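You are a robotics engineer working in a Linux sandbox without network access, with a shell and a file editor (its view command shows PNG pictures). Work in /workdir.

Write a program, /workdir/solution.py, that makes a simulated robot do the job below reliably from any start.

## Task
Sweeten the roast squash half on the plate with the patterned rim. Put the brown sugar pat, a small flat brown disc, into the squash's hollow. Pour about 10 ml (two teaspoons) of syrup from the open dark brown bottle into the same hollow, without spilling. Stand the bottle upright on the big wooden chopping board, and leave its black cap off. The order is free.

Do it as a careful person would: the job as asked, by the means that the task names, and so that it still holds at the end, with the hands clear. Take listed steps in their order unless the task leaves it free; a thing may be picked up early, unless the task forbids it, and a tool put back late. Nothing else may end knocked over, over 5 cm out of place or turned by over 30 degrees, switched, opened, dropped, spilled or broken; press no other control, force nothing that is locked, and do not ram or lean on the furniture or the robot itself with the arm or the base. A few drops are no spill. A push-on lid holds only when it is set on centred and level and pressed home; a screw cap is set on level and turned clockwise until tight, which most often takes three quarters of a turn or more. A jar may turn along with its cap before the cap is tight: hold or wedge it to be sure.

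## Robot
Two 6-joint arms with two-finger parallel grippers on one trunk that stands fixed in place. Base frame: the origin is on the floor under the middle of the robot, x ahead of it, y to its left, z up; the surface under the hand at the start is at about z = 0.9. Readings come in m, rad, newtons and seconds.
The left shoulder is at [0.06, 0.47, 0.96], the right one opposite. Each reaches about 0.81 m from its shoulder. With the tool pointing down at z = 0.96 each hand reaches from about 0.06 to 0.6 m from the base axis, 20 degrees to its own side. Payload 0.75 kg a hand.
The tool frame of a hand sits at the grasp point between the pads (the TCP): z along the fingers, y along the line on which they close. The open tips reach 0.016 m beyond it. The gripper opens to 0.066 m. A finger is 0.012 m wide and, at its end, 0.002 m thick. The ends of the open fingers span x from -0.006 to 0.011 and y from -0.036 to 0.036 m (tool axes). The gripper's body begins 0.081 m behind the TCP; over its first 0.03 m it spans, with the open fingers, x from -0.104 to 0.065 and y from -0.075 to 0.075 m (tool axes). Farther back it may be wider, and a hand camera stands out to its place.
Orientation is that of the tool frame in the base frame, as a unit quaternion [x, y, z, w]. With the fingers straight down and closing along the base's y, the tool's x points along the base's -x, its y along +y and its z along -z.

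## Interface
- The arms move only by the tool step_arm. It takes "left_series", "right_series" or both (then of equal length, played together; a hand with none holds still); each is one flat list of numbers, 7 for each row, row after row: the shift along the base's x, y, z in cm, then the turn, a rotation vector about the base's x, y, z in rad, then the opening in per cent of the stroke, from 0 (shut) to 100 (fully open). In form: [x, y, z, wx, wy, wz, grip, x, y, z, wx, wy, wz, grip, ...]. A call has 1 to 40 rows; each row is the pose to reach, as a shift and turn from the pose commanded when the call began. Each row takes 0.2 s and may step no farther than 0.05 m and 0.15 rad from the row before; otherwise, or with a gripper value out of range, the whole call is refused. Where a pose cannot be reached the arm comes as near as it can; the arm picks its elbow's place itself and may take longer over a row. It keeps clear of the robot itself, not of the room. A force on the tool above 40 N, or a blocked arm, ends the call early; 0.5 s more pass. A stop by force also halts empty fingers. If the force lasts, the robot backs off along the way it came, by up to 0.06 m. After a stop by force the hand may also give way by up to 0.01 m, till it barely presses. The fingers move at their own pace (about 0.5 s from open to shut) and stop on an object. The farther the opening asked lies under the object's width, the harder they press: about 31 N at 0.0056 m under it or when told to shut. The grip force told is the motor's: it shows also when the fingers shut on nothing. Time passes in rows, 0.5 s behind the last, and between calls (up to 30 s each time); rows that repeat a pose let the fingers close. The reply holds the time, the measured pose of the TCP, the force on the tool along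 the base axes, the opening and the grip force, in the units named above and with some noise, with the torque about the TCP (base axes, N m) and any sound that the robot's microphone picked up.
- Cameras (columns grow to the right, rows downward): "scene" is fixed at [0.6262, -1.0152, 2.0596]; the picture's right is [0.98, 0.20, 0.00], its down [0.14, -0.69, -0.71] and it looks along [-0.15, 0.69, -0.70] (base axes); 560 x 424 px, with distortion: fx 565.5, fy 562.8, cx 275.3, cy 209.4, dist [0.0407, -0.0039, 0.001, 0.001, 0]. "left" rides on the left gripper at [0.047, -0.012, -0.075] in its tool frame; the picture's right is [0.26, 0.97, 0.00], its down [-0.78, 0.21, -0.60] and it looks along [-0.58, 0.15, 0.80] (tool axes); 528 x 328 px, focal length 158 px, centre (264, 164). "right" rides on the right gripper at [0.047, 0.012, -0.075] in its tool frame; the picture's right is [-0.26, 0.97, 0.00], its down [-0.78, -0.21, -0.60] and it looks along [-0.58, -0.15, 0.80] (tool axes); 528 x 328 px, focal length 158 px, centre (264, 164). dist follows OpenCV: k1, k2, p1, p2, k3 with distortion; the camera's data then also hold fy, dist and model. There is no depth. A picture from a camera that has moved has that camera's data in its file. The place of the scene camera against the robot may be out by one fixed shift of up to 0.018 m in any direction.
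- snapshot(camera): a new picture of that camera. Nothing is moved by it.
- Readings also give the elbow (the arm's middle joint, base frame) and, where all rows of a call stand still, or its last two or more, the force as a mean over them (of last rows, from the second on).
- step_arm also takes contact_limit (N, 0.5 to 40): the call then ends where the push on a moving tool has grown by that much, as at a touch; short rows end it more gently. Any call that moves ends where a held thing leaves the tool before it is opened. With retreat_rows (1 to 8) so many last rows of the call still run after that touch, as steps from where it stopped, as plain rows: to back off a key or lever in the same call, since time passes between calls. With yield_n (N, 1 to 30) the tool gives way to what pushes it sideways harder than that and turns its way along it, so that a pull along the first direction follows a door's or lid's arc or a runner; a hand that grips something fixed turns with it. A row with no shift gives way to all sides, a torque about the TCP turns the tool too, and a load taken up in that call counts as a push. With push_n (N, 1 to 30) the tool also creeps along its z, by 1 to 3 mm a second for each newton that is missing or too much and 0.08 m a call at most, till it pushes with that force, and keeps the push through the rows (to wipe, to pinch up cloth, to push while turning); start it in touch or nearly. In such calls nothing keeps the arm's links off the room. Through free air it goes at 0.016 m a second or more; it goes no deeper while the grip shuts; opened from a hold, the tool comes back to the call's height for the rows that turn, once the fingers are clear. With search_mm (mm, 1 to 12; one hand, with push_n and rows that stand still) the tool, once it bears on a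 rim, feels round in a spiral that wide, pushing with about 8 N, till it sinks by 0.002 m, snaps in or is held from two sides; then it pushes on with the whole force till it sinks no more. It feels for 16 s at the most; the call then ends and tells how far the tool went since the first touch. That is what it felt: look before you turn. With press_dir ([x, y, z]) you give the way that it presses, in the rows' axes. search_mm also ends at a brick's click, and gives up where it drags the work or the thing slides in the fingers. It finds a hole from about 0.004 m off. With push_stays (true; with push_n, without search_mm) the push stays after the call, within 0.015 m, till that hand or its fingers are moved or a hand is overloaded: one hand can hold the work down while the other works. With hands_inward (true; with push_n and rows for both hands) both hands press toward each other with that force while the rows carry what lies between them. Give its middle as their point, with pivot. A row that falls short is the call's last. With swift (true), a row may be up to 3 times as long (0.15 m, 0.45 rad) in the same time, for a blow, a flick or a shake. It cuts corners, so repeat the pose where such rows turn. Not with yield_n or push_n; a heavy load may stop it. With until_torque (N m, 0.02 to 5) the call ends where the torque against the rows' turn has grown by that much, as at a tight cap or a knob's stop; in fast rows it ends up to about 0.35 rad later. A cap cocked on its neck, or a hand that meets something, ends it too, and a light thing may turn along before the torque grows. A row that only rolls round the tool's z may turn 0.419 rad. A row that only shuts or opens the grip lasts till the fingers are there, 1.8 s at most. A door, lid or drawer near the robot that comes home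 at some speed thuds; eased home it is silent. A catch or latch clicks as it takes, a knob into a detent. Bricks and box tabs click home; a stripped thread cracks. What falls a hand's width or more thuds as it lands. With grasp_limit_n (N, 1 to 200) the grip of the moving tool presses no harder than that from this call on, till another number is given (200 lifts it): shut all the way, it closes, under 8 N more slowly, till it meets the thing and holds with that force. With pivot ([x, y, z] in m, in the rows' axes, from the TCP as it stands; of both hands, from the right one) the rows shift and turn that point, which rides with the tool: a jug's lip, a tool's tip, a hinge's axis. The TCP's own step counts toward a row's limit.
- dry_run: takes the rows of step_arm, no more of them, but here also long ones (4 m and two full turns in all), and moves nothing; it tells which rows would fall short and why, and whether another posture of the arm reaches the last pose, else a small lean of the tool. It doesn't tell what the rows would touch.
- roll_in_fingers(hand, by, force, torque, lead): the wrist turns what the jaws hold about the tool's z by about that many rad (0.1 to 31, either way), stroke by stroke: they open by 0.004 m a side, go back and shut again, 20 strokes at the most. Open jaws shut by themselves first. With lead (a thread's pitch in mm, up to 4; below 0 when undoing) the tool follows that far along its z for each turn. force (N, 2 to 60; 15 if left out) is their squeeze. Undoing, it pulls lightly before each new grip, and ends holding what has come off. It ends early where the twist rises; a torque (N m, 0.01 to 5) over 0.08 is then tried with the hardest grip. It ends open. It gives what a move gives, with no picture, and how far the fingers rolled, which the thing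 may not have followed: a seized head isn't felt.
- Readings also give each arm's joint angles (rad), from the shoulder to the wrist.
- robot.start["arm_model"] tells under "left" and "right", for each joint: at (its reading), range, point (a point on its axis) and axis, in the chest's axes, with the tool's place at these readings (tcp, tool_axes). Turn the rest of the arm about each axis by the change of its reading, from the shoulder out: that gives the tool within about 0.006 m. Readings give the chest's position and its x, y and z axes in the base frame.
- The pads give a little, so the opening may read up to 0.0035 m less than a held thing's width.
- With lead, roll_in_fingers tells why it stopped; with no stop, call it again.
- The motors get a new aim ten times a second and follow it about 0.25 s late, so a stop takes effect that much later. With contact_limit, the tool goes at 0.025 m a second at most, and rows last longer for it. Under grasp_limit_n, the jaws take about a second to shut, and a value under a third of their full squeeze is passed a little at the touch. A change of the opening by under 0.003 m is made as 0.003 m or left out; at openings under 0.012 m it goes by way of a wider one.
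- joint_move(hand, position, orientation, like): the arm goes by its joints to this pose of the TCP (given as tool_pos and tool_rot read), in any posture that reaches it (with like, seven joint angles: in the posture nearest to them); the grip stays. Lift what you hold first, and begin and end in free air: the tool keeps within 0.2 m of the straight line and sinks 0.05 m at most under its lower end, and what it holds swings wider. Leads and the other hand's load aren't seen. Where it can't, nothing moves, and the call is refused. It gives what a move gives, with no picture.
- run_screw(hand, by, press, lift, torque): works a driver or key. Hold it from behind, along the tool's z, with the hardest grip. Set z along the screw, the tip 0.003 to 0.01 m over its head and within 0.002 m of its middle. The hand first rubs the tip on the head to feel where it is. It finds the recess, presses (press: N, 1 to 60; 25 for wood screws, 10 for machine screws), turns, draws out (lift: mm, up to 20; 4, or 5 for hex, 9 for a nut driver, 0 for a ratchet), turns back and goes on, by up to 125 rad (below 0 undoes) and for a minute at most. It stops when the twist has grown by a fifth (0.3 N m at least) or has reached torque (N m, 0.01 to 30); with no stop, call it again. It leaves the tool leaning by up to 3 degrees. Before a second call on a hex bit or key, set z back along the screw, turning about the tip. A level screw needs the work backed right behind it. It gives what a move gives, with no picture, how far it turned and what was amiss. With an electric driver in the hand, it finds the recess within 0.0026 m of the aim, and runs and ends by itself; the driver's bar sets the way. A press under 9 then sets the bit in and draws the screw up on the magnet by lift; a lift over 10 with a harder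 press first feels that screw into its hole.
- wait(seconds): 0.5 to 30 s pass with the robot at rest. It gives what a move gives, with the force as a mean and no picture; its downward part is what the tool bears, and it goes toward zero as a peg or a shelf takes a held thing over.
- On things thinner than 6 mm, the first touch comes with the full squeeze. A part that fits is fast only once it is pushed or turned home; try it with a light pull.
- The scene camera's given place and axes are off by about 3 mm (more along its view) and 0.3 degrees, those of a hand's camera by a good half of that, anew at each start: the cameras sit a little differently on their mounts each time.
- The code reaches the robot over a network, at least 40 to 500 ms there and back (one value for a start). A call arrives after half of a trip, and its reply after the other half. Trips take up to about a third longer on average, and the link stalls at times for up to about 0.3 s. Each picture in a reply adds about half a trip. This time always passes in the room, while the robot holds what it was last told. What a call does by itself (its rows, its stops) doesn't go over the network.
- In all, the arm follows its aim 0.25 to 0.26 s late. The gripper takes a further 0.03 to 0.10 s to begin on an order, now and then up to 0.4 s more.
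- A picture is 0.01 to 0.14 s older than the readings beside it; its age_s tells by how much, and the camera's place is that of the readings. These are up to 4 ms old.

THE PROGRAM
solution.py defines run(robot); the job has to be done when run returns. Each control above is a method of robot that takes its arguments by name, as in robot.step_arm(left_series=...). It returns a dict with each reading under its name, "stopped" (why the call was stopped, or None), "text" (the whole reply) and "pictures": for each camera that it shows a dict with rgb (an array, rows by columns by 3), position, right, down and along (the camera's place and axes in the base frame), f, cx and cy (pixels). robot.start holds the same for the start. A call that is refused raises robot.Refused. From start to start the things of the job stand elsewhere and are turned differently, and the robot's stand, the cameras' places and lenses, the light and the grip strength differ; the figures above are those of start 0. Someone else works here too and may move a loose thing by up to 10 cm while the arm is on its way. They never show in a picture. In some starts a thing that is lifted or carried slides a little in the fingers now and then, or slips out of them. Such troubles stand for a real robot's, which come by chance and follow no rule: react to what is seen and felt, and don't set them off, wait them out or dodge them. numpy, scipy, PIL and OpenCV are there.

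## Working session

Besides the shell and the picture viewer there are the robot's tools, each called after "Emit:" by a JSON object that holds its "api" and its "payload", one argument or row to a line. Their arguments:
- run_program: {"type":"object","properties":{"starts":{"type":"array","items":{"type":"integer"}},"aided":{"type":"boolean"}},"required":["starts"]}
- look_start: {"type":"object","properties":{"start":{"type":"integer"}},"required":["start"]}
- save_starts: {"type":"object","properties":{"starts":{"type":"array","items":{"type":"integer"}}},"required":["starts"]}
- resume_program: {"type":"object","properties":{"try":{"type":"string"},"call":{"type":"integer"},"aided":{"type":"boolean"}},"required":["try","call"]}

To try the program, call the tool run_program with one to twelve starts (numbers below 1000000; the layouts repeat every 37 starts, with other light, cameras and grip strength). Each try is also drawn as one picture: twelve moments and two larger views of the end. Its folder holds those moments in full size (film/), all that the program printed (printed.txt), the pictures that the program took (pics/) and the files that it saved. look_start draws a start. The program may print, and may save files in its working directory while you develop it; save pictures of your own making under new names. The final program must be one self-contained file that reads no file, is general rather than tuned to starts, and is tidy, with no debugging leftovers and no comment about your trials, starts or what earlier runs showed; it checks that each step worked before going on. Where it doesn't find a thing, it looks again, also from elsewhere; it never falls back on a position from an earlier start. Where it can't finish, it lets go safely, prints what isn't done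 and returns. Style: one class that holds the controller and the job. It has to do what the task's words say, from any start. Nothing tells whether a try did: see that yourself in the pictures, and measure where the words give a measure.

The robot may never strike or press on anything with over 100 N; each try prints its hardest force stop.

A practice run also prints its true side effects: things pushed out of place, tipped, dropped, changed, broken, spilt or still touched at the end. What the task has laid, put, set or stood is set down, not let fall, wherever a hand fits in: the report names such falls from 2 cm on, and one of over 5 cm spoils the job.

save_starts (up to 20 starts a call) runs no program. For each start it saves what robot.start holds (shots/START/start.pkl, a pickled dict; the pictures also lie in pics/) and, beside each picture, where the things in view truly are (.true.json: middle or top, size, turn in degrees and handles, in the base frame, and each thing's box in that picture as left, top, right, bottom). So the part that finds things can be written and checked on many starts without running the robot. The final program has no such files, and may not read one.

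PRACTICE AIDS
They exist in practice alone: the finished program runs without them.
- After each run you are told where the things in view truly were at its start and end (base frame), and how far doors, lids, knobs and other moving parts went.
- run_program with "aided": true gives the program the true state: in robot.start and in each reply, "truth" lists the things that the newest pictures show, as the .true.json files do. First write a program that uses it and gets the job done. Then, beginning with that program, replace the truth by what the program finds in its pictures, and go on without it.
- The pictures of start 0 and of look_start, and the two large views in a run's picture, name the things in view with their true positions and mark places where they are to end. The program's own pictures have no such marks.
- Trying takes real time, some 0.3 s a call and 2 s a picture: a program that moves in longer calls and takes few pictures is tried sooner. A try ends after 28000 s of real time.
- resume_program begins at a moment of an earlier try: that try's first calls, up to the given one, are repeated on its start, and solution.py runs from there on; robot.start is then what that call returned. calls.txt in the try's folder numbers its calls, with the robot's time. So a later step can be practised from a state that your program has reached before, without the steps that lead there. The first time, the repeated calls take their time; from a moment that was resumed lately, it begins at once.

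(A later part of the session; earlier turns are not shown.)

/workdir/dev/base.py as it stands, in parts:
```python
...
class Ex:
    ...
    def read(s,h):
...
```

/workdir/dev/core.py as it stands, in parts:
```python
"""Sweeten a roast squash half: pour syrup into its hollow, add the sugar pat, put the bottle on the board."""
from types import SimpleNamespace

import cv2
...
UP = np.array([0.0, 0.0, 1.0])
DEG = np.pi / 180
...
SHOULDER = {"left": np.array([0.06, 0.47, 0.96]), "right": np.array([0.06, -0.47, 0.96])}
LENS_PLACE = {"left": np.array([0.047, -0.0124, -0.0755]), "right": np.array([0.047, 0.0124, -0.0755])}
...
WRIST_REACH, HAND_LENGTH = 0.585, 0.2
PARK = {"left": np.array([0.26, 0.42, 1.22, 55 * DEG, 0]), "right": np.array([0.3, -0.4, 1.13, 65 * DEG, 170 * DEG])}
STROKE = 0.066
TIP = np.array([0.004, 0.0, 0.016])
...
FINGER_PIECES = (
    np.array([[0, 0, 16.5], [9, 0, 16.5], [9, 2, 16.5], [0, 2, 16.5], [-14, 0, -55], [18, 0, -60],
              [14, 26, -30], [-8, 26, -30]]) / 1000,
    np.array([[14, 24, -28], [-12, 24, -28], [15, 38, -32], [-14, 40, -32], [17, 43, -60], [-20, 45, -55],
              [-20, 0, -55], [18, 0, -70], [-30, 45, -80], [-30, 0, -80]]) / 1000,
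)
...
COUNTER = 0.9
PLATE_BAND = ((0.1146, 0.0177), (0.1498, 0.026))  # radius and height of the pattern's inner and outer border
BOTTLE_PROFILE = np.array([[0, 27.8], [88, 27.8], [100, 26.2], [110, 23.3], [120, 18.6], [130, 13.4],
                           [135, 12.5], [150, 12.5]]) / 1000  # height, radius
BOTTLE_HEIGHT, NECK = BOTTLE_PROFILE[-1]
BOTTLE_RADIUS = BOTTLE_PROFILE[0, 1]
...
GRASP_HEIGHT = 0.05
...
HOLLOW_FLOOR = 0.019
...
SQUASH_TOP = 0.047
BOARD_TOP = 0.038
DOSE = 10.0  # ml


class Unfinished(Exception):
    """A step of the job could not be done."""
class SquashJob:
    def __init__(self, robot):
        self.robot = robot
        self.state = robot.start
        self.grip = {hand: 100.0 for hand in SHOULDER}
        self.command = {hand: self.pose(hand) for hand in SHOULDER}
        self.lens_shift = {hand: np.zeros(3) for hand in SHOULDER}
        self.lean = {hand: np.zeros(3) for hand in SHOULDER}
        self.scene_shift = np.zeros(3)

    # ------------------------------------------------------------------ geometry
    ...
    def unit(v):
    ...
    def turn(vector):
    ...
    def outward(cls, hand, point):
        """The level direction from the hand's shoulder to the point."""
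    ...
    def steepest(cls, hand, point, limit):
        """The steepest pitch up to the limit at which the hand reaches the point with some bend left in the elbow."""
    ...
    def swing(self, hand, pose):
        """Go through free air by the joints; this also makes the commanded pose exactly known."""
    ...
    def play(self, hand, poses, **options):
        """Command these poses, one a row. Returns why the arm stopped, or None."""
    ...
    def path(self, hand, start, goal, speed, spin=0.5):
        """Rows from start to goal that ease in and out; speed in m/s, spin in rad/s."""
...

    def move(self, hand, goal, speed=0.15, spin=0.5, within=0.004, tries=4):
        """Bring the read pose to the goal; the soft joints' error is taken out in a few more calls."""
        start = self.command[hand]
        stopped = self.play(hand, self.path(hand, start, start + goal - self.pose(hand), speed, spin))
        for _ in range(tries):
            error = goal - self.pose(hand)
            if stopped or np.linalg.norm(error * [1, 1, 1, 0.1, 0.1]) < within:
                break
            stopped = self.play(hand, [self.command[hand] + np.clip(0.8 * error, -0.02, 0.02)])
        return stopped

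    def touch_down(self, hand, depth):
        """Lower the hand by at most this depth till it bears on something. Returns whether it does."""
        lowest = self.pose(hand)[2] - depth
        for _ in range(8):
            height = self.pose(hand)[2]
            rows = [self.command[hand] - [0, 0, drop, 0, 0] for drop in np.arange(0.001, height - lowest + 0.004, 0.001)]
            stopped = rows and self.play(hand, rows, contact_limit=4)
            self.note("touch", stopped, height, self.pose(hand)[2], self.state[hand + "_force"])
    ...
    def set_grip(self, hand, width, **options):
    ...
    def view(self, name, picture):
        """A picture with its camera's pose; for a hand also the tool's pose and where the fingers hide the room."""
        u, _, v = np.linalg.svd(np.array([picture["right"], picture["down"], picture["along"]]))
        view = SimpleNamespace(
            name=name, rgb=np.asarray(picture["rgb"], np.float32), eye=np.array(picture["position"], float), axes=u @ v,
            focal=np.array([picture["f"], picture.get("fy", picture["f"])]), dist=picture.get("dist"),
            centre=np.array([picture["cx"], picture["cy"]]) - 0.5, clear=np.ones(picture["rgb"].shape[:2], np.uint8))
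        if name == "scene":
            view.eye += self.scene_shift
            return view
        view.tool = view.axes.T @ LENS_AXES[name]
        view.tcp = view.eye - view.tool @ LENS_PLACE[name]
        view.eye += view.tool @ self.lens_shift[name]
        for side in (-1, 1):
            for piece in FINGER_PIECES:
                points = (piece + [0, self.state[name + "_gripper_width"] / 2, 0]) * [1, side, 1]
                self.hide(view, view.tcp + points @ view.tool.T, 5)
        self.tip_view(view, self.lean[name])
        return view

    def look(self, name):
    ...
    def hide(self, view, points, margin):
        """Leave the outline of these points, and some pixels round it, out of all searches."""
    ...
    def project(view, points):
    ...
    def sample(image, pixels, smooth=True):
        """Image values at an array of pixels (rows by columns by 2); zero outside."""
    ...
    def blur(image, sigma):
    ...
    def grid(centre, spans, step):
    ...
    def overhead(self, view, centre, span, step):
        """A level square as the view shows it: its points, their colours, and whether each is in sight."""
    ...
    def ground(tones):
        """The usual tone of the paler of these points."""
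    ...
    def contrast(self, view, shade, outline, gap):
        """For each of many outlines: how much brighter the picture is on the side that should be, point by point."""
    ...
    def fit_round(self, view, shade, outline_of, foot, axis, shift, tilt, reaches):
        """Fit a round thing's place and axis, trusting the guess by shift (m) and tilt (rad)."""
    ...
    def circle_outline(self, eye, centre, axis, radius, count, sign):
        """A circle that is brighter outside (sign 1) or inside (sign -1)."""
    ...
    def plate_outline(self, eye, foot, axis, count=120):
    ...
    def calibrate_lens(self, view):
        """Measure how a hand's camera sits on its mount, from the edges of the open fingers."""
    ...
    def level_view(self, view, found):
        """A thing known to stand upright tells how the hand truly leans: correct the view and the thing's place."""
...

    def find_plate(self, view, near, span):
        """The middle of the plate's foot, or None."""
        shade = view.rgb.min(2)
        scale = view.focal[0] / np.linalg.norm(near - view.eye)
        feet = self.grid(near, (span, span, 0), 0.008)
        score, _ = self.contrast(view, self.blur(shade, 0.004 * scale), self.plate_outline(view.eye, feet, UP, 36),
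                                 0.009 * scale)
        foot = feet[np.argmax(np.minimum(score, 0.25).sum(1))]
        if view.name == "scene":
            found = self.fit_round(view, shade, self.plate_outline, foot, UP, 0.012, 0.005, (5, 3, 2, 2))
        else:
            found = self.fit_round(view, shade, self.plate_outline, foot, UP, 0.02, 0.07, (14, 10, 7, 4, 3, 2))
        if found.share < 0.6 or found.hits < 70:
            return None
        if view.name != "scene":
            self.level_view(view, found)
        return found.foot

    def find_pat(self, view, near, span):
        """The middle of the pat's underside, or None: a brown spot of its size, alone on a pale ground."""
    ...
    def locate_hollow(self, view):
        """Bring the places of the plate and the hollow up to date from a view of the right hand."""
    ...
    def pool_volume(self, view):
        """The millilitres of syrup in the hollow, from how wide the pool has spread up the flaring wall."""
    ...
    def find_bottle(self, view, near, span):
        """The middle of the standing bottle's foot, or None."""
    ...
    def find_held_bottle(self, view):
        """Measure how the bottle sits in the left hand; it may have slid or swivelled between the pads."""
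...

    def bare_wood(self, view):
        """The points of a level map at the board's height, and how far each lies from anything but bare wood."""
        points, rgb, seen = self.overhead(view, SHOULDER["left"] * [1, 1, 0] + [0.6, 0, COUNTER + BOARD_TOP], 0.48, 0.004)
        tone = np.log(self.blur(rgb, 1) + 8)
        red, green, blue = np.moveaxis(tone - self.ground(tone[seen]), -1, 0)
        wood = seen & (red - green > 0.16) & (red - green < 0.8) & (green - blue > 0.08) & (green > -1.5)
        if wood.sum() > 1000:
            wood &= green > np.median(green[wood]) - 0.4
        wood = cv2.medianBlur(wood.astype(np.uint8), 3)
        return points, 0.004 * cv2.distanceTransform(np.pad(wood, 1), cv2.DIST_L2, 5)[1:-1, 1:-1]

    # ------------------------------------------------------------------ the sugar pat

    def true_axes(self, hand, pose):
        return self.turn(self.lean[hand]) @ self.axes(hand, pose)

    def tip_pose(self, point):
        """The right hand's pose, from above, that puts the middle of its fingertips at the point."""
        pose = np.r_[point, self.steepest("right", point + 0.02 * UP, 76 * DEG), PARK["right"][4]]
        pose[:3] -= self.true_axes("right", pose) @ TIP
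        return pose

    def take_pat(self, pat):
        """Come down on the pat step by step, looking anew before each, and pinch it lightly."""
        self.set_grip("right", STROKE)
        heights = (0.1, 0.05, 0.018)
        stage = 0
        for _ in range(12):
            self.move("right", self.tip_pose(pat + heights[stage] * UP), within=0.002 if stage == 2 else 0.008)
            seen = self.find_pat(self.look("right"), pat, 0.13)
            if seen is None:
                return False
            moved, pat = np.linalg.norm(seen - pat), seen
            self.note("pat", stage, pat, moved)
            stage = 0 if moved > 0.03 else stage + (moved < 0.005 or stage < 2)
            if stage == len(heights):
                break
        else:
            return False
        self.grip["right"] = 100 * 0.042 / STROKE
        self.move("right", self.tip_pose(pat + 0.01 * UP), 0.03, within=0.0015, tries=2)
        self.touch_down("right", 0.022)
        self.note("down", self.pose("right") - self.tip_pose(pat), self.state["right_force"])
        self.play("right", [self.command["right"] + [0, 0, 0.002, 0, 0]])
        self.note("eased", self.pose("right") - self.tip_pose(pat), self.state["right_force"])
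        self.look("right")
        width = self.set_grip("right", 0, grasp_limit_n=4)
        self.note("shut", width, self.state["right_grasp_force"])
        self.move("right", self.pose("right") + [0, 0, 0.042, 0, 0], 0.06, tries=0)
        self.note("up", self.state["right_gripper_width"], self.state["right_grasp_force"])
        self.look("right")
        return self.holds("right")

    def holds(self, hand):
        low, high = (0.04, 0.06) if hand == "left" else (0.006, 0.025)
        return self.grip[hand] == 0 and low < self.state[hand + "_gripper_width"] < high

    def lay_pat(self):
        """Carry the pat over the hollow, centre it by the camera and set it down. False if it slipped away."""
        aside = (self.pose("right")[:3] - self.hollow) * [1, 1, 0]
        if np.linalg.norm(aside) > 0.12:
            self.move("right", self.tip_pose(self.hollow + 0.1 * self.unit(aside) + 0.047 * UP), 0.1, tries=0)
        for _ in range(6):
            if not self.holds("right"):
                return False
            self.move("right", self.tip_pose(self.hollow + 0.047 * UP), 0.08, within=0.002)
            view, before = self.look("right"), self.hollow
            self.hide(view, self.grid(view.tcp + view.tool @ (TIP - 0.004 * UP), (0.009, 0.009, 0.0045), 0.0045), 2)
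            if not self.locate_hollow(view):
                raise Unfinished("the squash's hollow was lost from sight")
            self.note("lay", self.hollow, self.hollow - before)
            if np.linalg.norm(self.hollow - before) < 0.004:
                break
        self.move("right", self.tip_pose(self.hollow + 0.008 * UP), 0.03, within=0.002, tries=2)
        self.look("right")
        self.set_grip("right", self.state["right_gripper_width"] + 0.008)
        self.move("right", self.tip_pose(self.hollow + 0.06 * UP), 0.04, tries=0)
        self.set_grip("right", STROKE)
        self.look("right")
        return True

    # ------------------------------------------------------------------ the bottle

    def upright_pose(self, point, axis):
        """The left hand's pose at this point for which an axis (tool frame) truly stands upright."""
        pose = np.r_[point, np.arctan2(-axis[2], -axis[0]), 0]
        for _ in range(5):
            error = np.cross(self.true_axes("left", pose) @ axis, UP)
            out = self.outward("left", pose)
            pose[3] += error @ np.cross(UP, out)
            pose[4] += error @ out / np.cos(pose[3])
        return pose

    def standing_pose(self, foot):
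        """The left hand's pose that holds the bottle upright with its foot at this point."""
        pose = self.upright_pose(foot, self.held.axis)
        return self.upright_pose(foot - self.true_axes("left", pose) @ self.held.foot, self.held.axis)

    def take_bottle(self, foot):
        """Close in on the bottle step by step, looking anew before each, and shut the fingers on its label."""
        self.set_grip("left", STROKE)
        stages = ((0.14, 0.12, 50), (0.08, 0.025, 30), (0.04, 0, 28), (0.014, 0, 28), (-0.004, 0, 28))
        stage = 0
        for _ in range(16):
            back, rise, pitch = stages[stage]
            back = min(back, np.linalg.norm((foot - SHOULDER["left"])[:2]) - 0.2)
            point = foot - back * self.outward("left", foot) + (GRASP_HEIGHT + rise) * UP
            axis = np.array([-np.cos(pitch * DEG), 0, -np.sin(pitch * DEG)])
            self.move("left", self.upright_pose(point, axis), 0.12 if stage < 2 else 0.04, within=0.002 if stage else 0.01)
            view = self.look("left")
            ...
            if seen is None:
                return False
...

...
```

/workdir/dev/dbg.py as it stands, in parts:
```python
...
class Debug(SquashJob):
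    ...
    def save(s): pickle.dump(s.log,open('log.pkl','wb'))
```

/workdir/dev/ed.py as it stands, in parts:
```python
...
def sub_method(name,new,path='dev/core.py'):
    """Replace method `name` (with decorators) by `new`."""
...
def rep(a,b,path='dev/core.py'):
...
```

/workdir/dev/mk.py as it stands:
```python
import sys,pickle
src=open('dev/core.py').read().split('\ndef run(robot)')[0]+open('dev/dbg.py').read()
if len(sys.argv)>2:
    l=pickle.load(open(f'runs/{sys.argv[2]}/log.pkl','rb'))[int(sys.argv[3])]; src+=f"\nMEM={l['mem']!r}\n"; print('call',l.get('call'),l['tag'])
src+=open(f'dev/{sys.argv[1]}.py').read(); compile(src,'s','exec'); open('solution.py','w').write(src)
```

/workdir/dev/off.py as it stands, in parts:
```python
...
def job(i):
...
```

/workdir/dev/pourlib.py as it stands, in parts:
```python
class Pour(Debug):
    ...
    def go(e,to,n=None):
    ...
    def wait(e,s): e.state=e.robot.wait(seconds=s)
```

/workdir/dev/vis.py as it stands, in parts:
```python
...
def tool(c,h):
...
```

View /workdir/dev/m0.png

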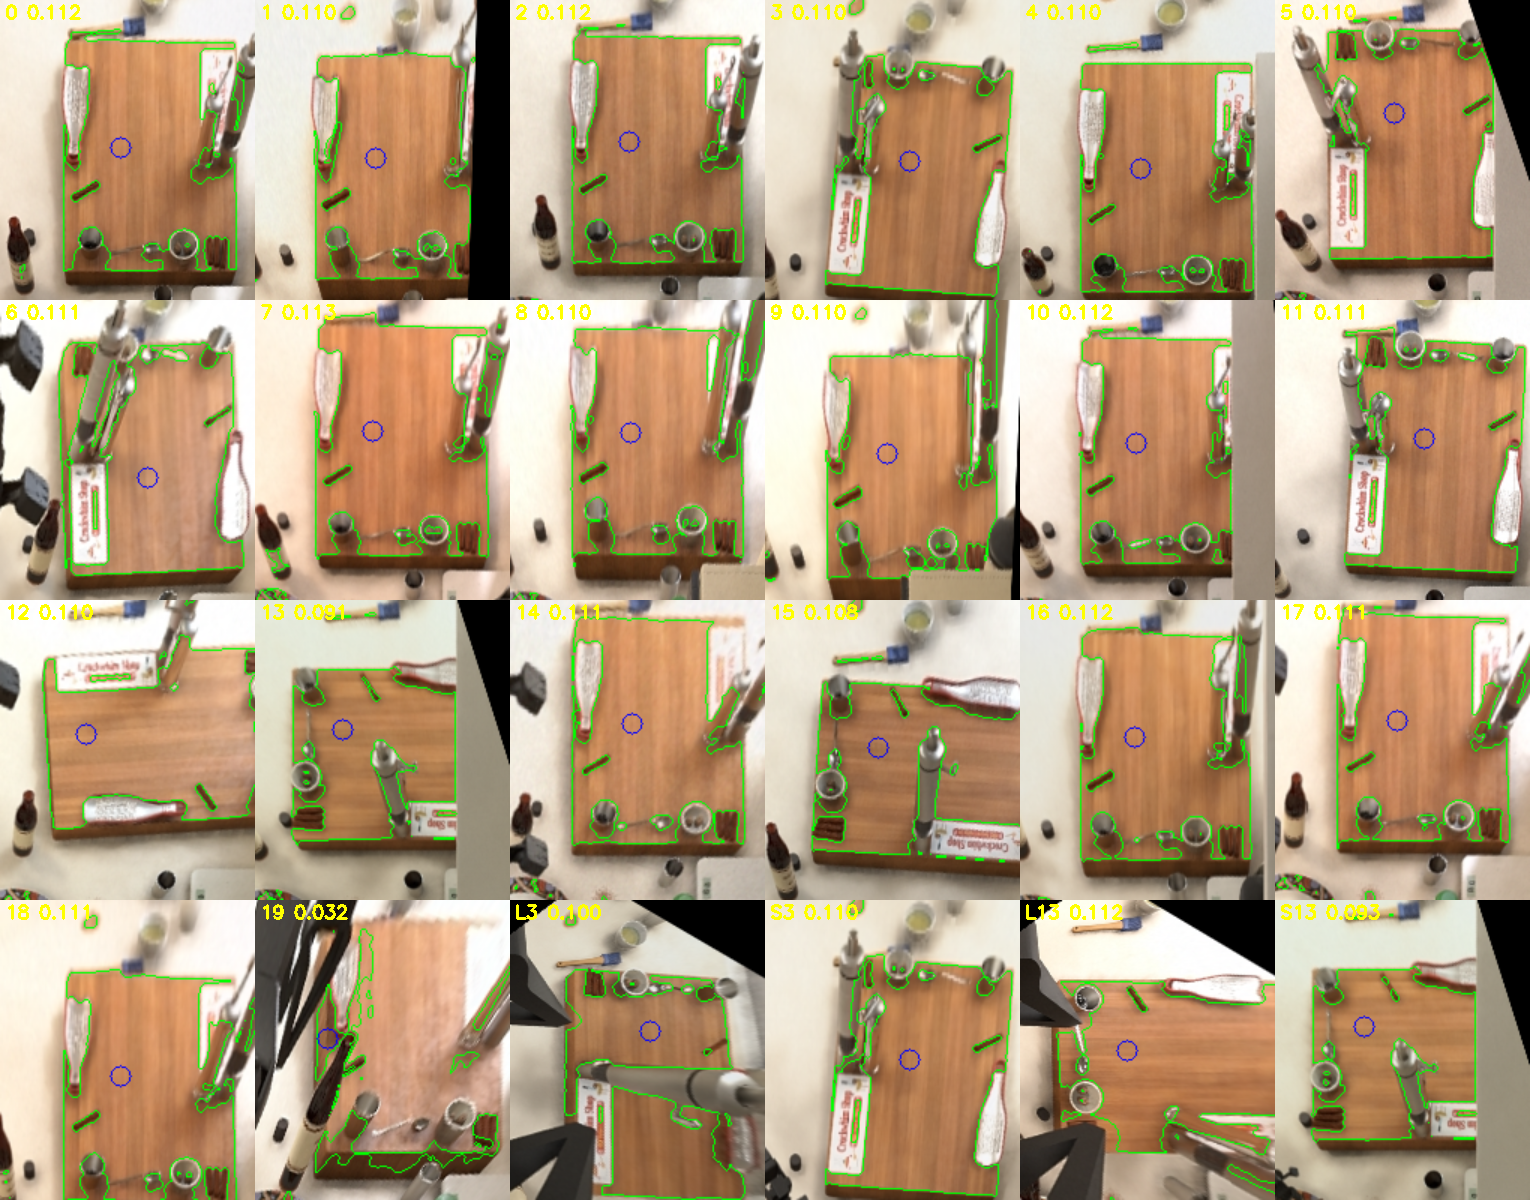

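```bash
cd /workdir && python3 - <<'E'
import sys; sys.path.insert(0,'dev')
from ed import *
rep('''PARK = {"left": np.array([0.26, 0.42, 1.22, 55 * DEG, 0]), "right": np.array([0.3, -0.4, 1.13, 65 * DEG, 170 * DEG])}
''','''PARK = {"left": np.array([0.35, 0.47, 1.2, 43 * DEG, 0]), "right": np.array([0.3, -0.4, 1.13, 65 * DEG, 170 * DEG])}
LOOKOUTS = ((0.32, 15 * DEG), (0.32, 50 * DEG), (0.44, 30 * DEG), (0.44, 60 * DEG))  # reach, bearing toward the middle
''')
rep('''        self.scene_shift = np.zeros(3)
''','''        self.plate = self.hollow = self.board = None
        self.held = None  # the bottle's foot and axis in the left tool frame
        self.origin = {}  # where each hand took what it holds
        self.unsweetened = None  # what the hollow held before the pouring, in ml
''')
rep('''            view.eye += self.scene_shift
''','')
sub_method('move','''
    def move(self, hand, goal, speed=0.15, spin=0.5, within=0.004, tries=4):
        """Bring the read pose to the goal; the soft joints' error is taken out in a few more calls."""
        start = self.command[hand]
        stopped = self.play(hand, self.path(hand, start, start + goal - self.pose(hand), speed, spin))
        for _ in range(tries):
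            error = goal - self.pose(hand)
            if stopped or np.linalg.norm(error * [1, 1, 1, 0.1, 0.1]) < within:
                break
            stopped = self.play(hand, [self.command[hand] + np.clip(0.8 * error, -0.02, 0.02)])
        if stopped:
            raise Unfinished(stopped)

    def shift(self, hand, back, up, speed=0.06):
        """Move the hand toward its shoulder and upward."""
        pose = self.pose(hand)
        self.move(hand, pose + np.r_[up * UP - back * self.outward(hand, pose), 0, 0], speed, tries=0)
''')
sub_method('find_plate','''
    def find_plate(self, view, near, span, least=70):
        """The middle of the plate's foot, or None; at least so many points of its pattern's borders must be seen."""
        shade = view.rgb.min(2)
        scale = view.focal[0] / np.linalg.norm(near - view.eye)
        feet = self.grid(near, (span, span, 0), 0.008)
        score, _ = self.contrast(view, self.blur(shade, 0.004 * scale), self.plate_outline(view.eye, feet, UP, 72),
                                 0.009 * scale)
        foot = feet[np.argmax(np.minimum(score, 0.25).sum(1))]
        if view.name == "scene":
            found = self.fit_round(view, shade, self.plate_outline, foot, UP, 0.012, 0.005, (5, 3, 2, 2))
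        else:
            found = self.fit_round(view, shade, self.plate_outline, foot, UP, 0.015, 0.01 + least / 1200, (14, 10, 7, 4, 3, 2))
        self.note("plate", view.name, found.foot, found.share, found.hits)
        if found.share < 0.6 or found.hits < least:
            return None
        if view.name != "scene":
            self.level_view(view, found)
        return found.foot
''')
sub_method('bare_wood','''
    def map_board(self, view):
        """A level map at the board's height: its points, and their distances from all but bare wood and from tall things."""
        points, rgb, seen = self.overhead(view, SHOULDER["left"] * [1, 1, 0] + [0.6, 0, COUNTER + BOARD_TOP], 0.48, MAP_STEP)
        tone = np.log(self.blur(view.rgb, 0.7) + 8) - self.ground(np.log(rgb[seen] + 8))
        red, green, blue = np.moveaxis(tone, -1, 0)
        wood = (view.clear > 0) & (red - green > 0.16) & (red - green < 0.8) & (green - blue > 0.08) & (green > -1.5)
        on_map = self.sample(wood * -green, self.project(view, points), False)
        if np.count_nonzero(on_map) > 1000:
            wood &= -green < np.median(on_map[on_map != 0]) + 0.4
        layers = [cv2.medianBlur(self.sample(wood.astype(np.uint8), self.project(view, points + height * UP), False), 3)
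                  for height in np.arange(0, 0.11, 0.02)]
        bare = MAP_STEP * cv2.distanceTransform(np.pad(layers[0], 1), cv2.DIST_L2, 5)[1:-1, 1:-1]
        top = np.zeros_like(layers[0])
        if bare.max() > 0.03:
            cv2.fillPoly(top, [cv2.convexHull(cv2.findNonZero((bare > 0.025).astype(np.uint8)))], 1)
        hidden = cv2.morphologyEx(1 - np.max(layers, 0), cv2.MORPH_OPEN, np.ones((3, 3)))
        tall = hidden & cv2.dilate(top, np.ones((9, 9))) & seen
        return SimpleNamespace(points=points, bare=bare, open=MAP_STEP * cv2.distanceTransform(1 - tall, cv2.DIST_L2, 5))

    def board_spot(self, bare):
        """The best place for the bottle, or None: on bare wood, in reach, with room for the hand behind it."""
        points = self.board.points
        reach = np.linalg.norm((points - SHOULDER["left"])[..., :2], axis=-1)
        out = (points - SHOULDER["left"])[..., :2] / reach[..., None]
        cells = (points - points[0, 0])[..., :2] / MAP_STEP
        room = np.min([self.sample(self.board.open, cells - back * out / MAP_STEP) for back in np.arange(0, 0.25, 0.03)], 0)
        score = np.minimum(np.minimum(bare / 0.11, (room - 0.045) / 0.11), 1) * (reach < 0.73) - 0.3 * np.abs(reach - 0.6)
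        best = np.unravel_index(np.argmax(score), score.shape)
        self.note("boardspot", points[best], bare[best], room[best], reach[best])
        return points[best] if bare[best] > 0.05 and room[best] > 0.09 and reach[best] < 0.73 else None

    def seek(self, hand, name, find):
        """Look for a thing with the scene camera, then with the hand's camera from one place after another."""
        side = np.sign(SHOULDER[hand][1])
        near = np.array([0.42, 0.15 * side, COUNTER])
        place = find(self.look("scene"), near, 0.35)
        for reach, bearing in LOOKOUTS:
            if place is not None:
                break
            point = SHOULDER[hand] + [reach * np.cos(bearing), -side * reach * np.sin(bearing), 0.22]
            self.move(hand, np.r_[point, 60 * DEG, PARK[hand][4]], tries=0)
            place = find(self.look(hand), near, 0.35)
        if place is None:
            raise Unfinished(f"the {name} was not found")
        return place

    def watch_hollow(self):
        """Put the right hand's camera close over the hollow, a little to the side, and return what it sees."""
        if self.plate is None:
            self.plate = self.seek("right", "plate", self.find_plate)
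            self.hollow = self.plate + HOLLOW_FLOOR * UP
            self.move("right", self.watch_pose(0.15, 0.25), tries=0)
            self.locate_hollow(self.look("right"))
        for _ in range(4):
            goal = self.watch_pose(0.09, 0.145)
            if np.linalg.norm((goal - self.pose("right"))[:3]) > 0.012:
                self.move("right", goal, 0.1, tries=1)
            view, before = self.look("right"), self.hollow
            if self.locate_hollow(view) and np.linalg.norm(self.hollow - before) < 0.012:
                return view
        self.plate = None
        raise Unfinished("the squash's hollow was not found")

    def watch_pose(self, back, height):
        """The right hand's pose that has its camera this far behind and above the hollow."""
        pose = np.r_[self.hollow - back * self.outward("right", self.hollow) + height * UP, 35 * DEG, PARK["right"][4]]
        pose[:3] -= self.axes("right", pose) @ LENS_PLACE["right"]
        return pose
''')
s=open('dev/core.py').read()
s=s[:s.index('    # ------------------------------------------------------------------ the sugar pat')]
s=s.replace('DOSE = 10.0  # ml\n','DOSE = 10.0  # ml\nMAP_STEP = 0.004\n')
s+='''    # ------------------------------------------------------------------ the sugar pat

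    def true_axes(self, hand, pose):
        return self.turn(self.lean[hand]) @ self.axes(hand, pose)

    def holds(self, hand):
        low, high = (0.04, 0.06) if hand == "left" else (0.006, 0.025)
        return self.grip[hand] == 0 and low < self.state[hand + "_gripper_width"] < high

    def tip_pose(self, point):
        """The right hand's pose, from above, that puts the middle of its fingertips at the point."""
        pose = np.r_[point, self.steepest("right", point + 0.02 * UP, 76 * DEG), PARK["right"][4]]
        pose[:3] -= self.true_axes("right", pose) @ TIP
        return pose

    def take_pat(self, pat):
        """Come down on the pat step by step, looking anew before each, and pinch it lightly."""
        heights = (0.1, 0.05, 0.018)
        stage = 0
        for _ in range(12):
            self.move("right", self.tip_pose(pat + heights[stage] * UP), within=0.002 if stage == 2 else 0.008)
            seen = self.find_pat(self.look("right"), pat, 0.13)
            if seen is None:
                raise Unfinished("the sugar pat was lost from sight")
            seen[2] = COUNTER + np.interp(np.linalg.norm((seen - self.plate)[:2]), *PLATE_PROFILE.T)
            moved, pat = np.linalg.norm(seen - pat), seen
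            self.note("pat", stage, pat, moved)
            stage = 0 if moved > 0.03 else stage + (moved < 0.005 or stage < 2)
            if stage == len(heights):
                break
        else:
            raise Unfinished("the hand did not come to rest over the sugar pat")
        self.grip["right"] = 100 * 0.042 / STROKE
        self.move("right", self.tip_pose(pat + 0.01 * UP), 0.03, within=0.0015, tries=2)
        self.touch_down("right", 0.022)
        self.play("right", [self.command["right"] + [0, 0, 0.002, 0, 0]])
        self.origin["right"] = self.pose("right")
        self.note("down", self.pose("right") - self.tip_pose(pat), self.state["right_force"])
        self.set_grip("right", 0, grasp_limit_n=4)
        self.note("shut", self.state["right_gripper_width"], self.state["right_grasp_force"])
        if not self.holds("right"):
            raise Unfinished("the fingers missed the sugar pat")
        self.shift("right", 0, 0.047)

    def lay_pat(self):
        """Carry the pat low over the hollow, centre it by the camera and set it down."""
        aside = (self.pose("right")[:3] - self.hollow) * [1, 1, 0]
        if np.linalg.norm(aside) > 0.12:
            self.move("right", self.tip_pose(self.hollow + 0.1 * self.unit(aside) + 0.047 * UP), 0.1, tries=0)
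        for _ in range(6):
            self.move("right", self.tip_pose(self.hollow + 0.047 * UP), 0.08, within=0.002)
            if not self.holds("right"):
                raise Unfinished("the sugar pat slipped out of the fingers")
            view, before = self.look("right"), self.hollow
            self.hide(view, self.grid(view.tcp + view.tool @ (TIP - 0.004 * UP), (0.009, 0.009, 0.0045), 0.0045), 2)
            if not self.locate_hollow(view):
                self.plate = None
                raise Unfinished("the squash's hollow was lost from sight")
            self.note("lay", self.hollow, self.hollow - before)
            if np.linalg.norm(self.hollow - before) < 0.004:
                break
        self.move("right", self.tip_pose(self.hollow + 0.008 * UP), 0.03, within=0.002, tries=2)
        self.set_grip("right", self.state["right_gripper_width"] + 0.008)
        self.shift("right", 0, 0.06, 0.04)
        self.set_grip("right", STROKE)

    def shows_pat(self, view):
        """Whether the pat's matt top stands out of the dark glaze in the hollow."""
        points, rgb, seen = self.overhead(view, self.hollow + 0.008 * UP, 0.02, 0.001)
        distance = np.linalg.norm((points - self.hollow)[..., :2], axis=-1)
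        green = rgb[..., 1] + 5
        spot = cv2.erode(self.blur(green, 1), np.ones((6, 6)))[seen & (distance < 0.014)]
        self.note("patspot", spot.max() / np.percentile(green[distance < 0.02], 25))
        return spot.size > 0 and spot.max() > 1.3 * np.percentile(green[distance < 0.02], 25)

    def add_pat(self):
        if self.shows_pat(self.watch_hollow()) and self.origin:
            return
        if not self.holds("right"):
            self.take_pat(self.seek("right", "sugar pat", self.find_pat))
        self.lay_pat()
        if not self.shows_pat(self.watch_hollow()):
            raise Unfinished("the sugar pat does not show in the hollow")

    # ------------------------------------------------------------------ the bottle

    def upright_pose(self, point, axis):
        """The left hand's pose at this point for which an axis (tool frame) truly stands upright."""
        pose = np.r_[point, np.arctan2(-axis[2], -axis[0]), 0]
        for _ in range(5):
            error = np.cross(self.true_axes("left", pose) @ axis, UP)
            out = self.outward("left", pose)
            pose[3] += error @ np.cross(UP, out)
            pose[4] += error @ out / np.cos(pose[3])
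        return pose

    def standing_pose(self, foot):
        """The left hand's pose that holds the bottle upright with its foot at this point."""
        pose = self.upright_pose(foot, self.held.axis)
        return self.upright_pose(foot - self.true_axes("left", pose) @ self.held.foot, self.held.axis)

    def take_bottle(self):
        """Close in on the bottle step by step, looking anew before each, and shut the fingers on its label."""
        foot = self.seek("left", "bottle", self.find_bottle)
        stages = ((0.14, 0.12, 50), (0.08, 0.025, 30), (0.04, 0, 28), (0.014, 0, 28), (-0.004, 0, 28))  # back, up, pitch
        stage = 0
        for _ in range(16):
            back, rise, pitch = stages[stage]
            back = min(back, np.linalg.norm((foot - SHOULDER["left"])[:2]) - 0.2)
            point = foot - back * self.outward("left", foot) + (GRASP_HEIGHT + rise) * UP
            axis = np.array([-np.cos(pitch * DEG), 0, -np.sin(pitch * DEG)])
            self.move("left", self.upright_pose(point, axis), 0.12 if stage < 2 else 0.04, within=0.002 if stage else 0.01)
            view = self.look("left")
            foot = self.find_bottle(view, foot, 0.12 if stage < 3 else 0.02)
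            if foot is None:
                raise Unfinished("the bottle was lost from sight")
            miss = view.tcp + back * self.outward("left", foot) - foot - (GRASP_HEIGHT + rise) * UP
            aside = abs(miss @ view.tool[:, 1])
            self.note("bottle", stage, foot, miss, aside, self.lean["left"] / DEG)
            if np.linalg.norm(miss) > 0.035 and stage:
                stage = 0
            elif aside < (0.03, 0.012, 0.004, 0.004, 0.004)[stage]:
                stage += 1
            if stage == len(stages):
                break
        else:
            raise Unfinished("the hand did not come to rest at the bottle")
        self.held = SimpleNamespace(foot=view.tool.T @ (foot - view.tcp) * [1, 0, 1], axis=view.tool.T @ UP)
        self.origin["left"] = foot
        self.set_grip("left", 0)
        if not self.holds("left"):
            raise Unfinished("the fingers missed the bottle")
        self.shift("left", 0, 0.05)
        self.check_bottle()

    def check_bottle(self):
        """See that the bottle is still in the hand, and how. Returns the view, with the bottle left out."""
        view = self.look("left")
        if not self.holds("left") or not self.find_held_bottle(view):
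            raise Unfinished("the bottle slipped in the fingers")
        foot, axis = view.tcp + view.tool @ self.held.foot, view.tool @ self.held.axis
        self.hide(view, np.concatenate([self.circle_outline(view.eye, foot + height * axis, axis, radius, 16, 1)[0]
                                        for height, radius in BOTTLE_PROFILE]), 6)
        return view

    def stand_bottle(self, place):
        """Carry the bottle there upright, near the shoulder first and then straight outward, set it down and back off."""
        height = COUNTER + BOARD_TOP + 0.052
        for toward in (self.pose("left"), place):
            foot = SHOULDER["left"] * [1, 1, 0] + 0.38 * self.outward("left", toward) + height * UP
            self.move("left", self.standing_pose(foot), 0.12, tries=0)
        self.check_bottle()
        self.move("left", self.standing_pose(np.r_[place[:2], height]), 0.1)
        self.check_bottle()
        self.move("left", self.standing_pose(place + 0.016 * UP), 0.04, tries=1)
        landed = self.touch_down("left", 0.034)
        self.note("landed", landed, self.pose("left") - self.standing_pose(place))
        if not landed:
            raise Unfinished("the bottle found nothing to stand on")
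        place = place + (self.pose("left") - self.standing_pose(place))[:3]
        self.set_grip("left", STROKE)
        self.shift("left", 0.055, 0.02, 0.04)
        self.shift("left", 0.03, 0.03)
        foot = self.find_bottle(self.look("left"), place, 0.04)
        self.note("stands", foot, place)
        self.shift("left", 0.03, 0.12, 0.12)
        if foot is None:
            raise Unfinished("the bottle does not stand where it was put")

    def put_bottle_away(self):
        if not self.holds("left"):
            self.survey_board()
            self.take_bottle()
        self.park("right")
        spot = self.board_spot(np.minimum(self.board.bare, self.map_board(self.look("scene")).bare + 0.02))
        if spot is None:
            spot = self.board_spot(self.board.bare)
        if spot is None:
            raise Unfinished("no free place was found on the board")
        self.stand_bottle(spot)

    def survey_board(self):
        """Map the board from near the left shoulder, where whatever is in the hand's way also hides the wood."""
        for aside in (0, -0.12, 0.12):
            self.move("left", PARK["left"] + [0, aside, 0, 0, 0], tries=0)
            self.board = self.map_board(self.look("left"))
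            if self.board_spot(self.board.bare) is not None:
                break

    # ------------------------------------------------------------------ pouring

    @staticmethod
    def lip(foot, axis):
        """The lowest point of the mouth of a tilted bottle."""
        down = axis * axis[2] - UP
        return foot + BOTTLE_HEIGHT * axis + NECK * down / max(np.linalg.norm(down), 0.1)

    def pour_pose(self, target, tilt, pitch):
        """The left hand's pose with the bottle's lip over the target, as low as the hand and bottle may safely go."""
        pose = np.r_[target, pitch, tilt]
        fingers = np.concatenate([(piece + [0, BOTTLE_RADIUS, 0]) * [1, side, 1] for piece in FINGER_PIECES for side in (-1, 1)])
        for _ in range(8):
            axes = self.true_axes("left", pose)
            foot, axis = axes @ self.held.foot, axes @ self.held.axis
            lowest = min((fingers @ axes[2]).min(), foot[2] - BOTTLE_RADIUS * np.sin(tilt), self.lip(foot, axis)[2] - 0.02)
            pose[:2] = (target - self.lip(foot, axis))[:2]
            pose[2] = target[2] - HOLLOW_FLOOR + SQUASH_TOP + 0.012 - lowest
            pose[4] += 1.2 * (tilt - np.arccos(axis[2]))
        return pose

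    def pour_pitch(self, target, tilt):
        return self.steepest("left", self.pour_pose(target, tilt, 25 * DEG)[:3], 32 * DEG)

    def aim(self):
        """The hollow's place in the left arm's own readings, from what its camera sees of the plate past the bottle."""
        target, sightings = self.hollow, 0
        for tilt, rise in ((45, 0.06), (62, 0.04), (55, 0.08), (40, 0.1)):
            above = target + rise * UP
            self.move("left", self.pour_pose(above, tilt * DEG, self.pour_pitch(above, tilt * DEG)), 0.1, tries=1)
            plate = self.find_plate(self.check_bottle(), target + self.plate - self.hollow, 0.03, 18)
            if plate is not None:
                target, sightings = plate + self.hollow - self.plate, sightings + 1
                self.note("aim", target - self.hollow, self.lean["left"] / DEG)
            if sightings == 2:
                break
        if not sightings:
            raise Unfinished("the bottle could not be aimed at the hollow")
        return target

    def poured(self, view):
        volume = self.pool_volume(view)
        if volume is None:
            raise Unfinished("the pool of syrup was lost from sight")
        if self.unsweetened is None:
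            self.unsweetened = volume
        return volume - self.unsweetened

    def pour(self, target, tilt):
        """Tilt on from here in small, steady steps till the dose is all but there, then tilt back.

        Returns the greatest tilt."""
        pitch = self.pour_pitch(target, 88 * DEG)

        def lean_to(goal, rows):
            step = self.pour_pose(target, goal, pitch) - self.pour_pose(target, tilt, pitch)
            return self.play("left", [self.command["left"] + step * (row + 1) / rows for row in range(rows)])

        self.move("left", self.pour_pose(target, tilt, pitch), 0.05, 0.25, tries=1)
        first = poured = self.poured(self.look("right"))
        gain = 0
        try:
            while poured + 1.1 * max(gain, 0) + 0.3 < DOSE:
                step = DEG * (0.5 if poured > first + 0.5 else np.interp(tilt / DEG, (74, 82), (2, 0.5)))
                if tilt > 115 * DEG:
                    raise Unfinished("the bottle is empty")
                stopped = lean_to(tilt + step, 1)
                tilt += step
                if stopped or not self.holds("left"):
                    raise Unfinished(stopped or "the bottle slipped out of the fingers")
                gain = self.poured(self.look("right")) - poured
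                poured += gain
                self.note("pour", tilt / DEG, poured)
        finally:
            lean_to(tilt - 12 * DEG, 3)
        self.state = self.robot.wait(seconds=1.5)
        return tilt

    def right_bottle(self):
        """Turn the bottle upright, so that a last drop would still fall into the hollow."""
        pose = self.pose("left")
        axes = self.true_axes("left", pose)
        foot, axis = pose[:3] + axes @ self.held.foot, axes @ self.held.axis
        if np.arccos(axis[2]) > 50 * DEG:
            below = np.r_[self.lip(foot, axis)[:2], self.hollow[2] + 0.02]
            self.move("left", self.pour_pose(below, 45 * DEG, self.pour_pitch(below, 45 * DEG)), 0.06, 0.4, tries=0)
        point = self.pose("left")[:3] - 0.1 * self.outward("left", pose)
        self.move("left", self.standing_pose(np.r_[point[:2], COUNTER + BOARD_TOP + 0.052]), 0.1, tries=0)

    def add_syrup(self):
        if not self.holds("left"):
            self.survey_board()
            self.take_bottle()
        if self.poured(self.watch_hollow()) > DOSE - 1.5:
            return
        target, tilt = self.aim(), 66 * DEG
        for _ in range(3):
            tilt = self.pour(target, tilt) - 3 * DEG
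            poured = self.poured(self.look("right"))
            self.note("poured", poured)
            if poured > DOSE - 1.5:
                break
        self.park("right")
        self.right_bottle()
        if abs(poured - DOSE) > 3:
            print(f"The hollow got about {poured:.0f} ml of syrup instead of {DOSE:.0f} ml.")

    # ------------------------------------------------------------------ the job

    def park(self, hand):
        """Take a hand up and out of the way."""
        pose = self.pose(hand)
        if np.linalg.norm(pose[:3] - PARK[hand][:3]) > 0.03:
            if pose[2] < 1.04:
                self.shift(hand, 0.04 if hand == "right" else 0.1, 0.04, 0.1)
                self.shift(hand, 0, max(1.1 - self.pose(hand)[2], 0) * (hand == "left"), 0.12)
            self.move(hand, PARK[hand], 0.2, 0.6, tries=0)

    def recover(self):
        """After a mishap: the bottle upright if it is held, empty hands open and out of the way."""
        for hand in ("right", "left"):
            if not self.holds(hand):
                self.set_grip(hand, STROKE if hand == "left" else max(self.state["right_gripper_width"], 0.03))
                self.park(hand)
                self.set_grip(hand, STROKE)
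            elif hand == "left":
                self.right_bottle()
            else:
                self.shift(hand, 0, max(COUNTER + 0.09 - self.pose(hand)[2], 0))

    def put_pat_back(self):
        if self.holds("right"):
            self.move("right", self.origin["right"] + [0, 0, 0.06, 0, 0], 0.1)
            self.move("right", self.origin["right"] + [0, 0, 0.004, 0, 0], 0.04)
            self.set_grip("right", 0.042)
            self.recover()

    def finish(self):
        if self.holds("left"):
            self.stand_bottle(self.origin["left"])
        for hand in SHOULDER:
            self.park(hand)

    def get_ready(self):
        for hand in SHOULDER:
            self.calibrate_lens(self.view(hand, self.robot.start["pictures"][hand]))
            self.swing(hand, PARK[hand])

    def attempt(self, step, failure, tries):
        """Do a step, anew after each mishap; say so if it stays undone."""
        troubles = (Unfinished, self.robot.Refused)
        for _ in range(tries):
            try:
                return step()
            except troubles as trouble:
                reason = trouble
                self.note("TROUBLE", step.__name__, [str(trouble)])
                with suppress(*troubles):
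                    self.recover()
        print(f"Not done: {failure} ({reason}).")

    def do(self):
        self.attempt(self.get_ready, "the hands did not reach their starting places", 2)
        self.attempt(self.add_pat, "the sugar pat is not in the hollow", 5)
        self.attempt(self.put_pat_back, "the sugar pat is still in the hand", 2)
        self.attempt(self.add_syrup, "the syrup is not poured", 4)
        self.attempt(self.put_bottle_away, "the bottle does not stand on the board", 3)
        self.attempt(self.finish, "the hands are not clear", 2)

    def note(self, *values):
        pass


def run(robot):
    SquashJob(robot).do()
'''
s=s.replace('from types import SimpleNamespace\n','from contextlib import suppress\nfrom types import SimpleNamespace\n')
s=s.replace('''BOTTLE_PROFILE = np''','''PLATE_PROFILE = np.array([[80, 7], [115, 18], [150, 26], [153, 26], [156, 0]]) / 1000  # radius, height
BOTTLE_PROFILE = np''',1)
open('dev/core.py','w').write(s)
E
cat > dev/full.py <<'E'
def run(robot):
    e=Debug(robot)
    try: e.do()
    finally: e.save()
E
python3 dev/mk.py full
cat > dev/t2.py <<'E'
from off import *
for i in range(20):
    J,s,T=job(i); v=J.view('scene',s['pictures']['scene']); o=[]
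    for f,n,side in((J.find_plate,'patterned plate',-1),(J.find_bottle,'maple syrup bottle',1),(J.find_pat,'brown sugar pat',-1)):
        t=time.time(); p=f(v,np.array([0.42,0.15*side,0.9]),0.35); o+=[None if p is None else ((p-foot(T[n]))*1e3).round(0)[:2],round(time.time()-t,1)]
    print(i,*o,end=' | ' if i%2==0 else '\n')
E
python3 dev/t2.py
```

```text
0 [ 3. 10.] 0.7 [ 2. 21.] 0.5 [ 1. 12.] 0.2 | 1 [-8. -2.] 0.5 [-8. -1.] 0.5 [-9. -3.] 0.2
2 [-3. -7.] 0.6 [-2. -7.] 0.5 [ -3. -10.] 0.2 | 3 [ 8. -0.] 0.5 [7. 3.] 0.5 [ 8. -2.] 0.2
4 [-7.  9.] 0.5 [-8. 14.] 0.5 [-8.  9.] 0.2 | 5 [2. 5.] 0.5 [4. 6.] 0.5 [3. 2.] 0.2
6 [ 8. -5.] 0.5 [13.  6.] 0.5 [ 8. -3.] 0.2 | 7 [-7.  9.] 0.6 [-7. 14.] 0.7 [-10.   7.] 0.2
8 [-4. 10.] 0.5 [-7. 23.] 0.5 [-13.  15.] 0.2 | 9 [-7.  7.] 0.5 [-5.  5.] 0.5 [-7.  5.] 0.2
10 [-10. -10.] 0.6 [-10. -10.] 0.6 [ -8. -12.] 0.3 | 11 [-4.  8.] 0.6 [-6. 13.] 0.6 [-6.  8.] 0.2
12 [8. 6.] 0.5 [10. 14.] 0.5 [7. 6.] 0.2 | 13 [-6. 10.] 0.6 [-7. 10.] 0.7 [-4.  7.] 0.2
14 [ 4. -8.] 0.5 [ 3. -6.] 0.5 [  4. -10.] 0.3 | 15 [-0. -1.] 0.7 [-2.  6.] 0.7 [-2. -0.] 0.3
16 [-10.   3.] 0.6 [-11.   3.] 0.6 [-9. -1.] 0.3 | 17 [2. 3.] 0.7 [3. 3.] 0.7 [1. 1.] 0.3
18 [  2. -11.] 0.6 [ 2. -5.] 0.7 [  1. -11.] 0.2 | 19 [10. -1.] 0.6 [22. 25.] 0.6 [13.  8.] 0.2
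```

```bash
cd /workdir && python3 - <<'E'
import sys; sys.path.insert(0,'dev')
from ed import *
sub_method('watch_hollow','''
    def find_squash(self):
        """Find the plate and the hollow on it, unless their places are known."""
        if self.plate is None:
            self.plate = self.seek("right", "plate", self.find_plate)
            self.hollow = self.plate + HOLLOW_FLOOR * UP
            self.move("right", self.watch_pose(0.15, 0.25), tries=0)
            self.locate_hollow(self.look("right"))

    def watch_hollow(self):
        """Put the right hand's camera close over the hollow, a little to the side, and return what it sees."""
        self.find_squash()
        for _ in range(4):
            goal = self.watch_pose(0.09, 0.145)
            if np.linalg.norm((goal - self.pose("right"))[:3]) > 0.012:
                self.move("right", goal, 0.1, tries=1)
            view, before = self.look("right"), self.hollow
            if self.locate_hollow(view) and np.linalg.norm(self.hollow - before) < 0.012:
                return view
        self.plate = None
        raise Unfinished("the squash's hollow was not found")
''')
sub_method('add_pat','''
    def add_pat(self):
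        if not self.holds("right"):
            if "right" in self.origin and self.shows_pat(self.watch_hollow()):
                return
            self.park("right")
            pat = self.seek("right", "sugar pat", self.find_pat)
            self.find_squash()
            self.take_pat(pat)
        self.find_squash()
        self.lay_pat()
        if not self.shows_pat(self.watch_hollow()):
            raise Unfinished("the sugar pat does not show in the hollow")
''')
E
python3 dev/mk.py full
```

```text
(no output)
```

Emit:
{"api": "run_program", "payload": {
  "starts": [0,5],
  "aided": true
}}

```text
start 0: the program ran to its end; ended at 223 s after 185 calls; force stops 0; side effects: none; picture: runs/015_start0/film.png
truly, at the start (base frame, m): brown sugar pat middle [0.281, -0.401, 0.905], turned -172.0 degrees; squash top [0.41, -0.1, 0.919], turned -90.0 degrees; maple syrup bottle middle [0.435, 0.129, 0.975], turned -25.0 degrees; roast squash half middle [0.406, -0.107, 0.927], turned -90.0 degrees; butcher block board middle [0.774, 0.433, 0.919], turned -90.0 degrees; patterned plate middle [0.41, -0.1, 0.913], turned -90.0 degrees; syrup bottle cap middle [0.45, 0.25, 0.909], turned -90.0 degrees; steel vanilla cup middle [0.615, 0.182, 0.953], turned -90.0 degrees; mug middle [0.66, -0.16, 0.947], turned 110.0 degrees
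truly, at the end (base frame, m): squash top [0.41, -0.1, 0.919], turned -90.0 degrees; maple syrup bottle middle [0.706, 0.482, 1.013], turned 20.0 degrees; roast squash half middle [0.406, -0.107, 0.927], turned -90.0 degrees; butcher block board middle [0.774, 0.433, 0.919], turned -90.0 degrees; spice grater middle [0.576, 0.525, 0.947], turned -93.0 degrees; syrup bottle cap middle [0.45, 0.25, 0.909], turned -90.0 degrees; cinnamon stick middle [0.603, 0.337, 0.942], turned -148.0 degrees; patterned plate middle [0.41, -0.1, 0.913], turned -90.0 degrees; top baking cabinet drawer middle [0.477, -0.47, 0.779], slid to 0.0 (shut 0.0, open 0.475)
truly, parts that move: top baking cabinet drawer slides from 0 (shut) to 475 (open) mm: 0 at the start, 0 to 0 on the way, 0 at the end; second baking cabinet drawer slides from 0 (shut) to 475 (open) mm: 0 at the start, 0 to 0 on the way, 0 at the end; dial turns from 0 (shut) to 355 (open) degrees: 0 at the start, 0 to 0 on the way, 0 at the end; kitchen scale tare button slides from 0 (shut) to 2 (open) mm: -0 at the start, -0 to -0 on the way, -0 at the end; kettle switch turns from 0 (shut) to 14 (open) degrees: 0 at the start, 0 to 0 on the way, 0 at the end; mill crank turns from 0 (shut) to 360 (open) degrees: 0 at the start, 0 to 0 on the way, 0 at the end; pepper mill plunger slides from 0 (shut) to 16 (open) mm: -0 at the start, -0 to -0 on the way, -0 at the end
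Not done: the bottle does not stand on the board (the bottle was not found).

start 5: the program ran to its end; ended at 234 s after 192 calls; force stops 0; side effects: crank mill was pushed out of place; mill crank was changed; picture: runs/015_start5/film.png
truly, at the start (base frame, m): brown sugar pat middle [0.446, -0.347, 0.905], turned -149.0 degrees; squash top [0.41, -0.05, 0.919], turned -90.0 degrees; maple syrup bottle middle [0.455, 0.193, 0.975], turned 116.0 degrees; roast squash half middle [0.406, -0.057, 0.927], turned -90.0 degrees; butcher block board middle [0.739, 0.483, 0.919], turned 91.0 degrees; patterned plate middle [0.41, -0.05, 0.913], turned -90.0 degrees; syrup bottle cap middle [0.45, 0.3, 0.909], turned -90.0 degrees; sign card middle [0.566, 0.338, 0.938], turned 90.0 degrees; mug middle [0.66, -0.11, 0.947], turned 110.0 degrees
truly, at the end (base frame, m): squash top [0.41, -0.05, 0.919], turned -90.0 degrees; maple syrup bottle middle [0.531, 0.662, 1.013], turned 175.0 degrees; roast squash half middle [0.406, -0.057, 0.927], turned -90.0 degrees; butcher block board middle [0.739, 0.483, 0.919], turned 91.0 degrees; pepper mill plunger middle [0.542, 0.493, 1.13], slid to -0.0 (shut 0.0, open 0.016); pepper mill barrel middle [0.542, 0.493, 1.064], turned 92.0 degrees; mill crank middle [0.618, 0.455, 1.062], turned to -20.3 degrees (shut 0.0, open 360.0); steel pepper mill middle [0.542, 0.493, 0.982], turned 92.0 degrees; mill hatch middle [0.614, 0.468, 1.017], turned to 0.0 degrees (shut 0.0, open 40.0); chrome crank mill middle [0.593, 0.479, 0.996], turned 64.0 degrees; syrup bottle cap middle [0.45, 0.3, 0.909], turned -90.0 degrees; sign card middle [0.566, 0.329, 0.938], turned 87.0 degrees; cinnamon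 stick middle [0.543, 0.741, 0.942], turned 85.0 degrees; patterned plate middle [0.41, -0.05, 0.913], turned -90.0 degrees; cinnamon stick middle [0.562, 0.738, 0.942], turned 90.0 degrees; cinnamon stick middle [0.581, 0.736, 0.942], turned 95.0 degrees
truly, parts that move: pepper mill plunger slides from 0 (shut) to 16 (open) mm: -0 at the start, -0 to -0 on the way, -0 at the end; mill crank turns from 0 (shut) to 360 (open) degrees: 0 at the start, -20.3 to 0 on the way, -20.3 at the end; mill hatch turns from 0 (shut) to 40 (open) degrees: 0 at the start, 0 to 0 on the way, 0 at the end; top baking cabinet drawer slides from 0 (shut) to 475 (open) mm: 0 at the start, 0 to 0 on the way, 0 at the end; second baking cabinet drawer slides from 0 (shut) to 475 (open) mm: 0 at the start, 0 to 0 on the way, 0 at the end; dial turns from 0 (shut) to 355 (open) degrees: 0 at the start, 0 to 0 on the way, 0 at the end; kitchen scale tare button slides from 0 (shut) to 2 (open) mm: -0 at the start, -0 to -0 on the way, -0 at the end; kettle switch turns from 0 (shut) to 14 (open) degrees: 0 at the start, 0 to 0 on the way, 0 at the end
```

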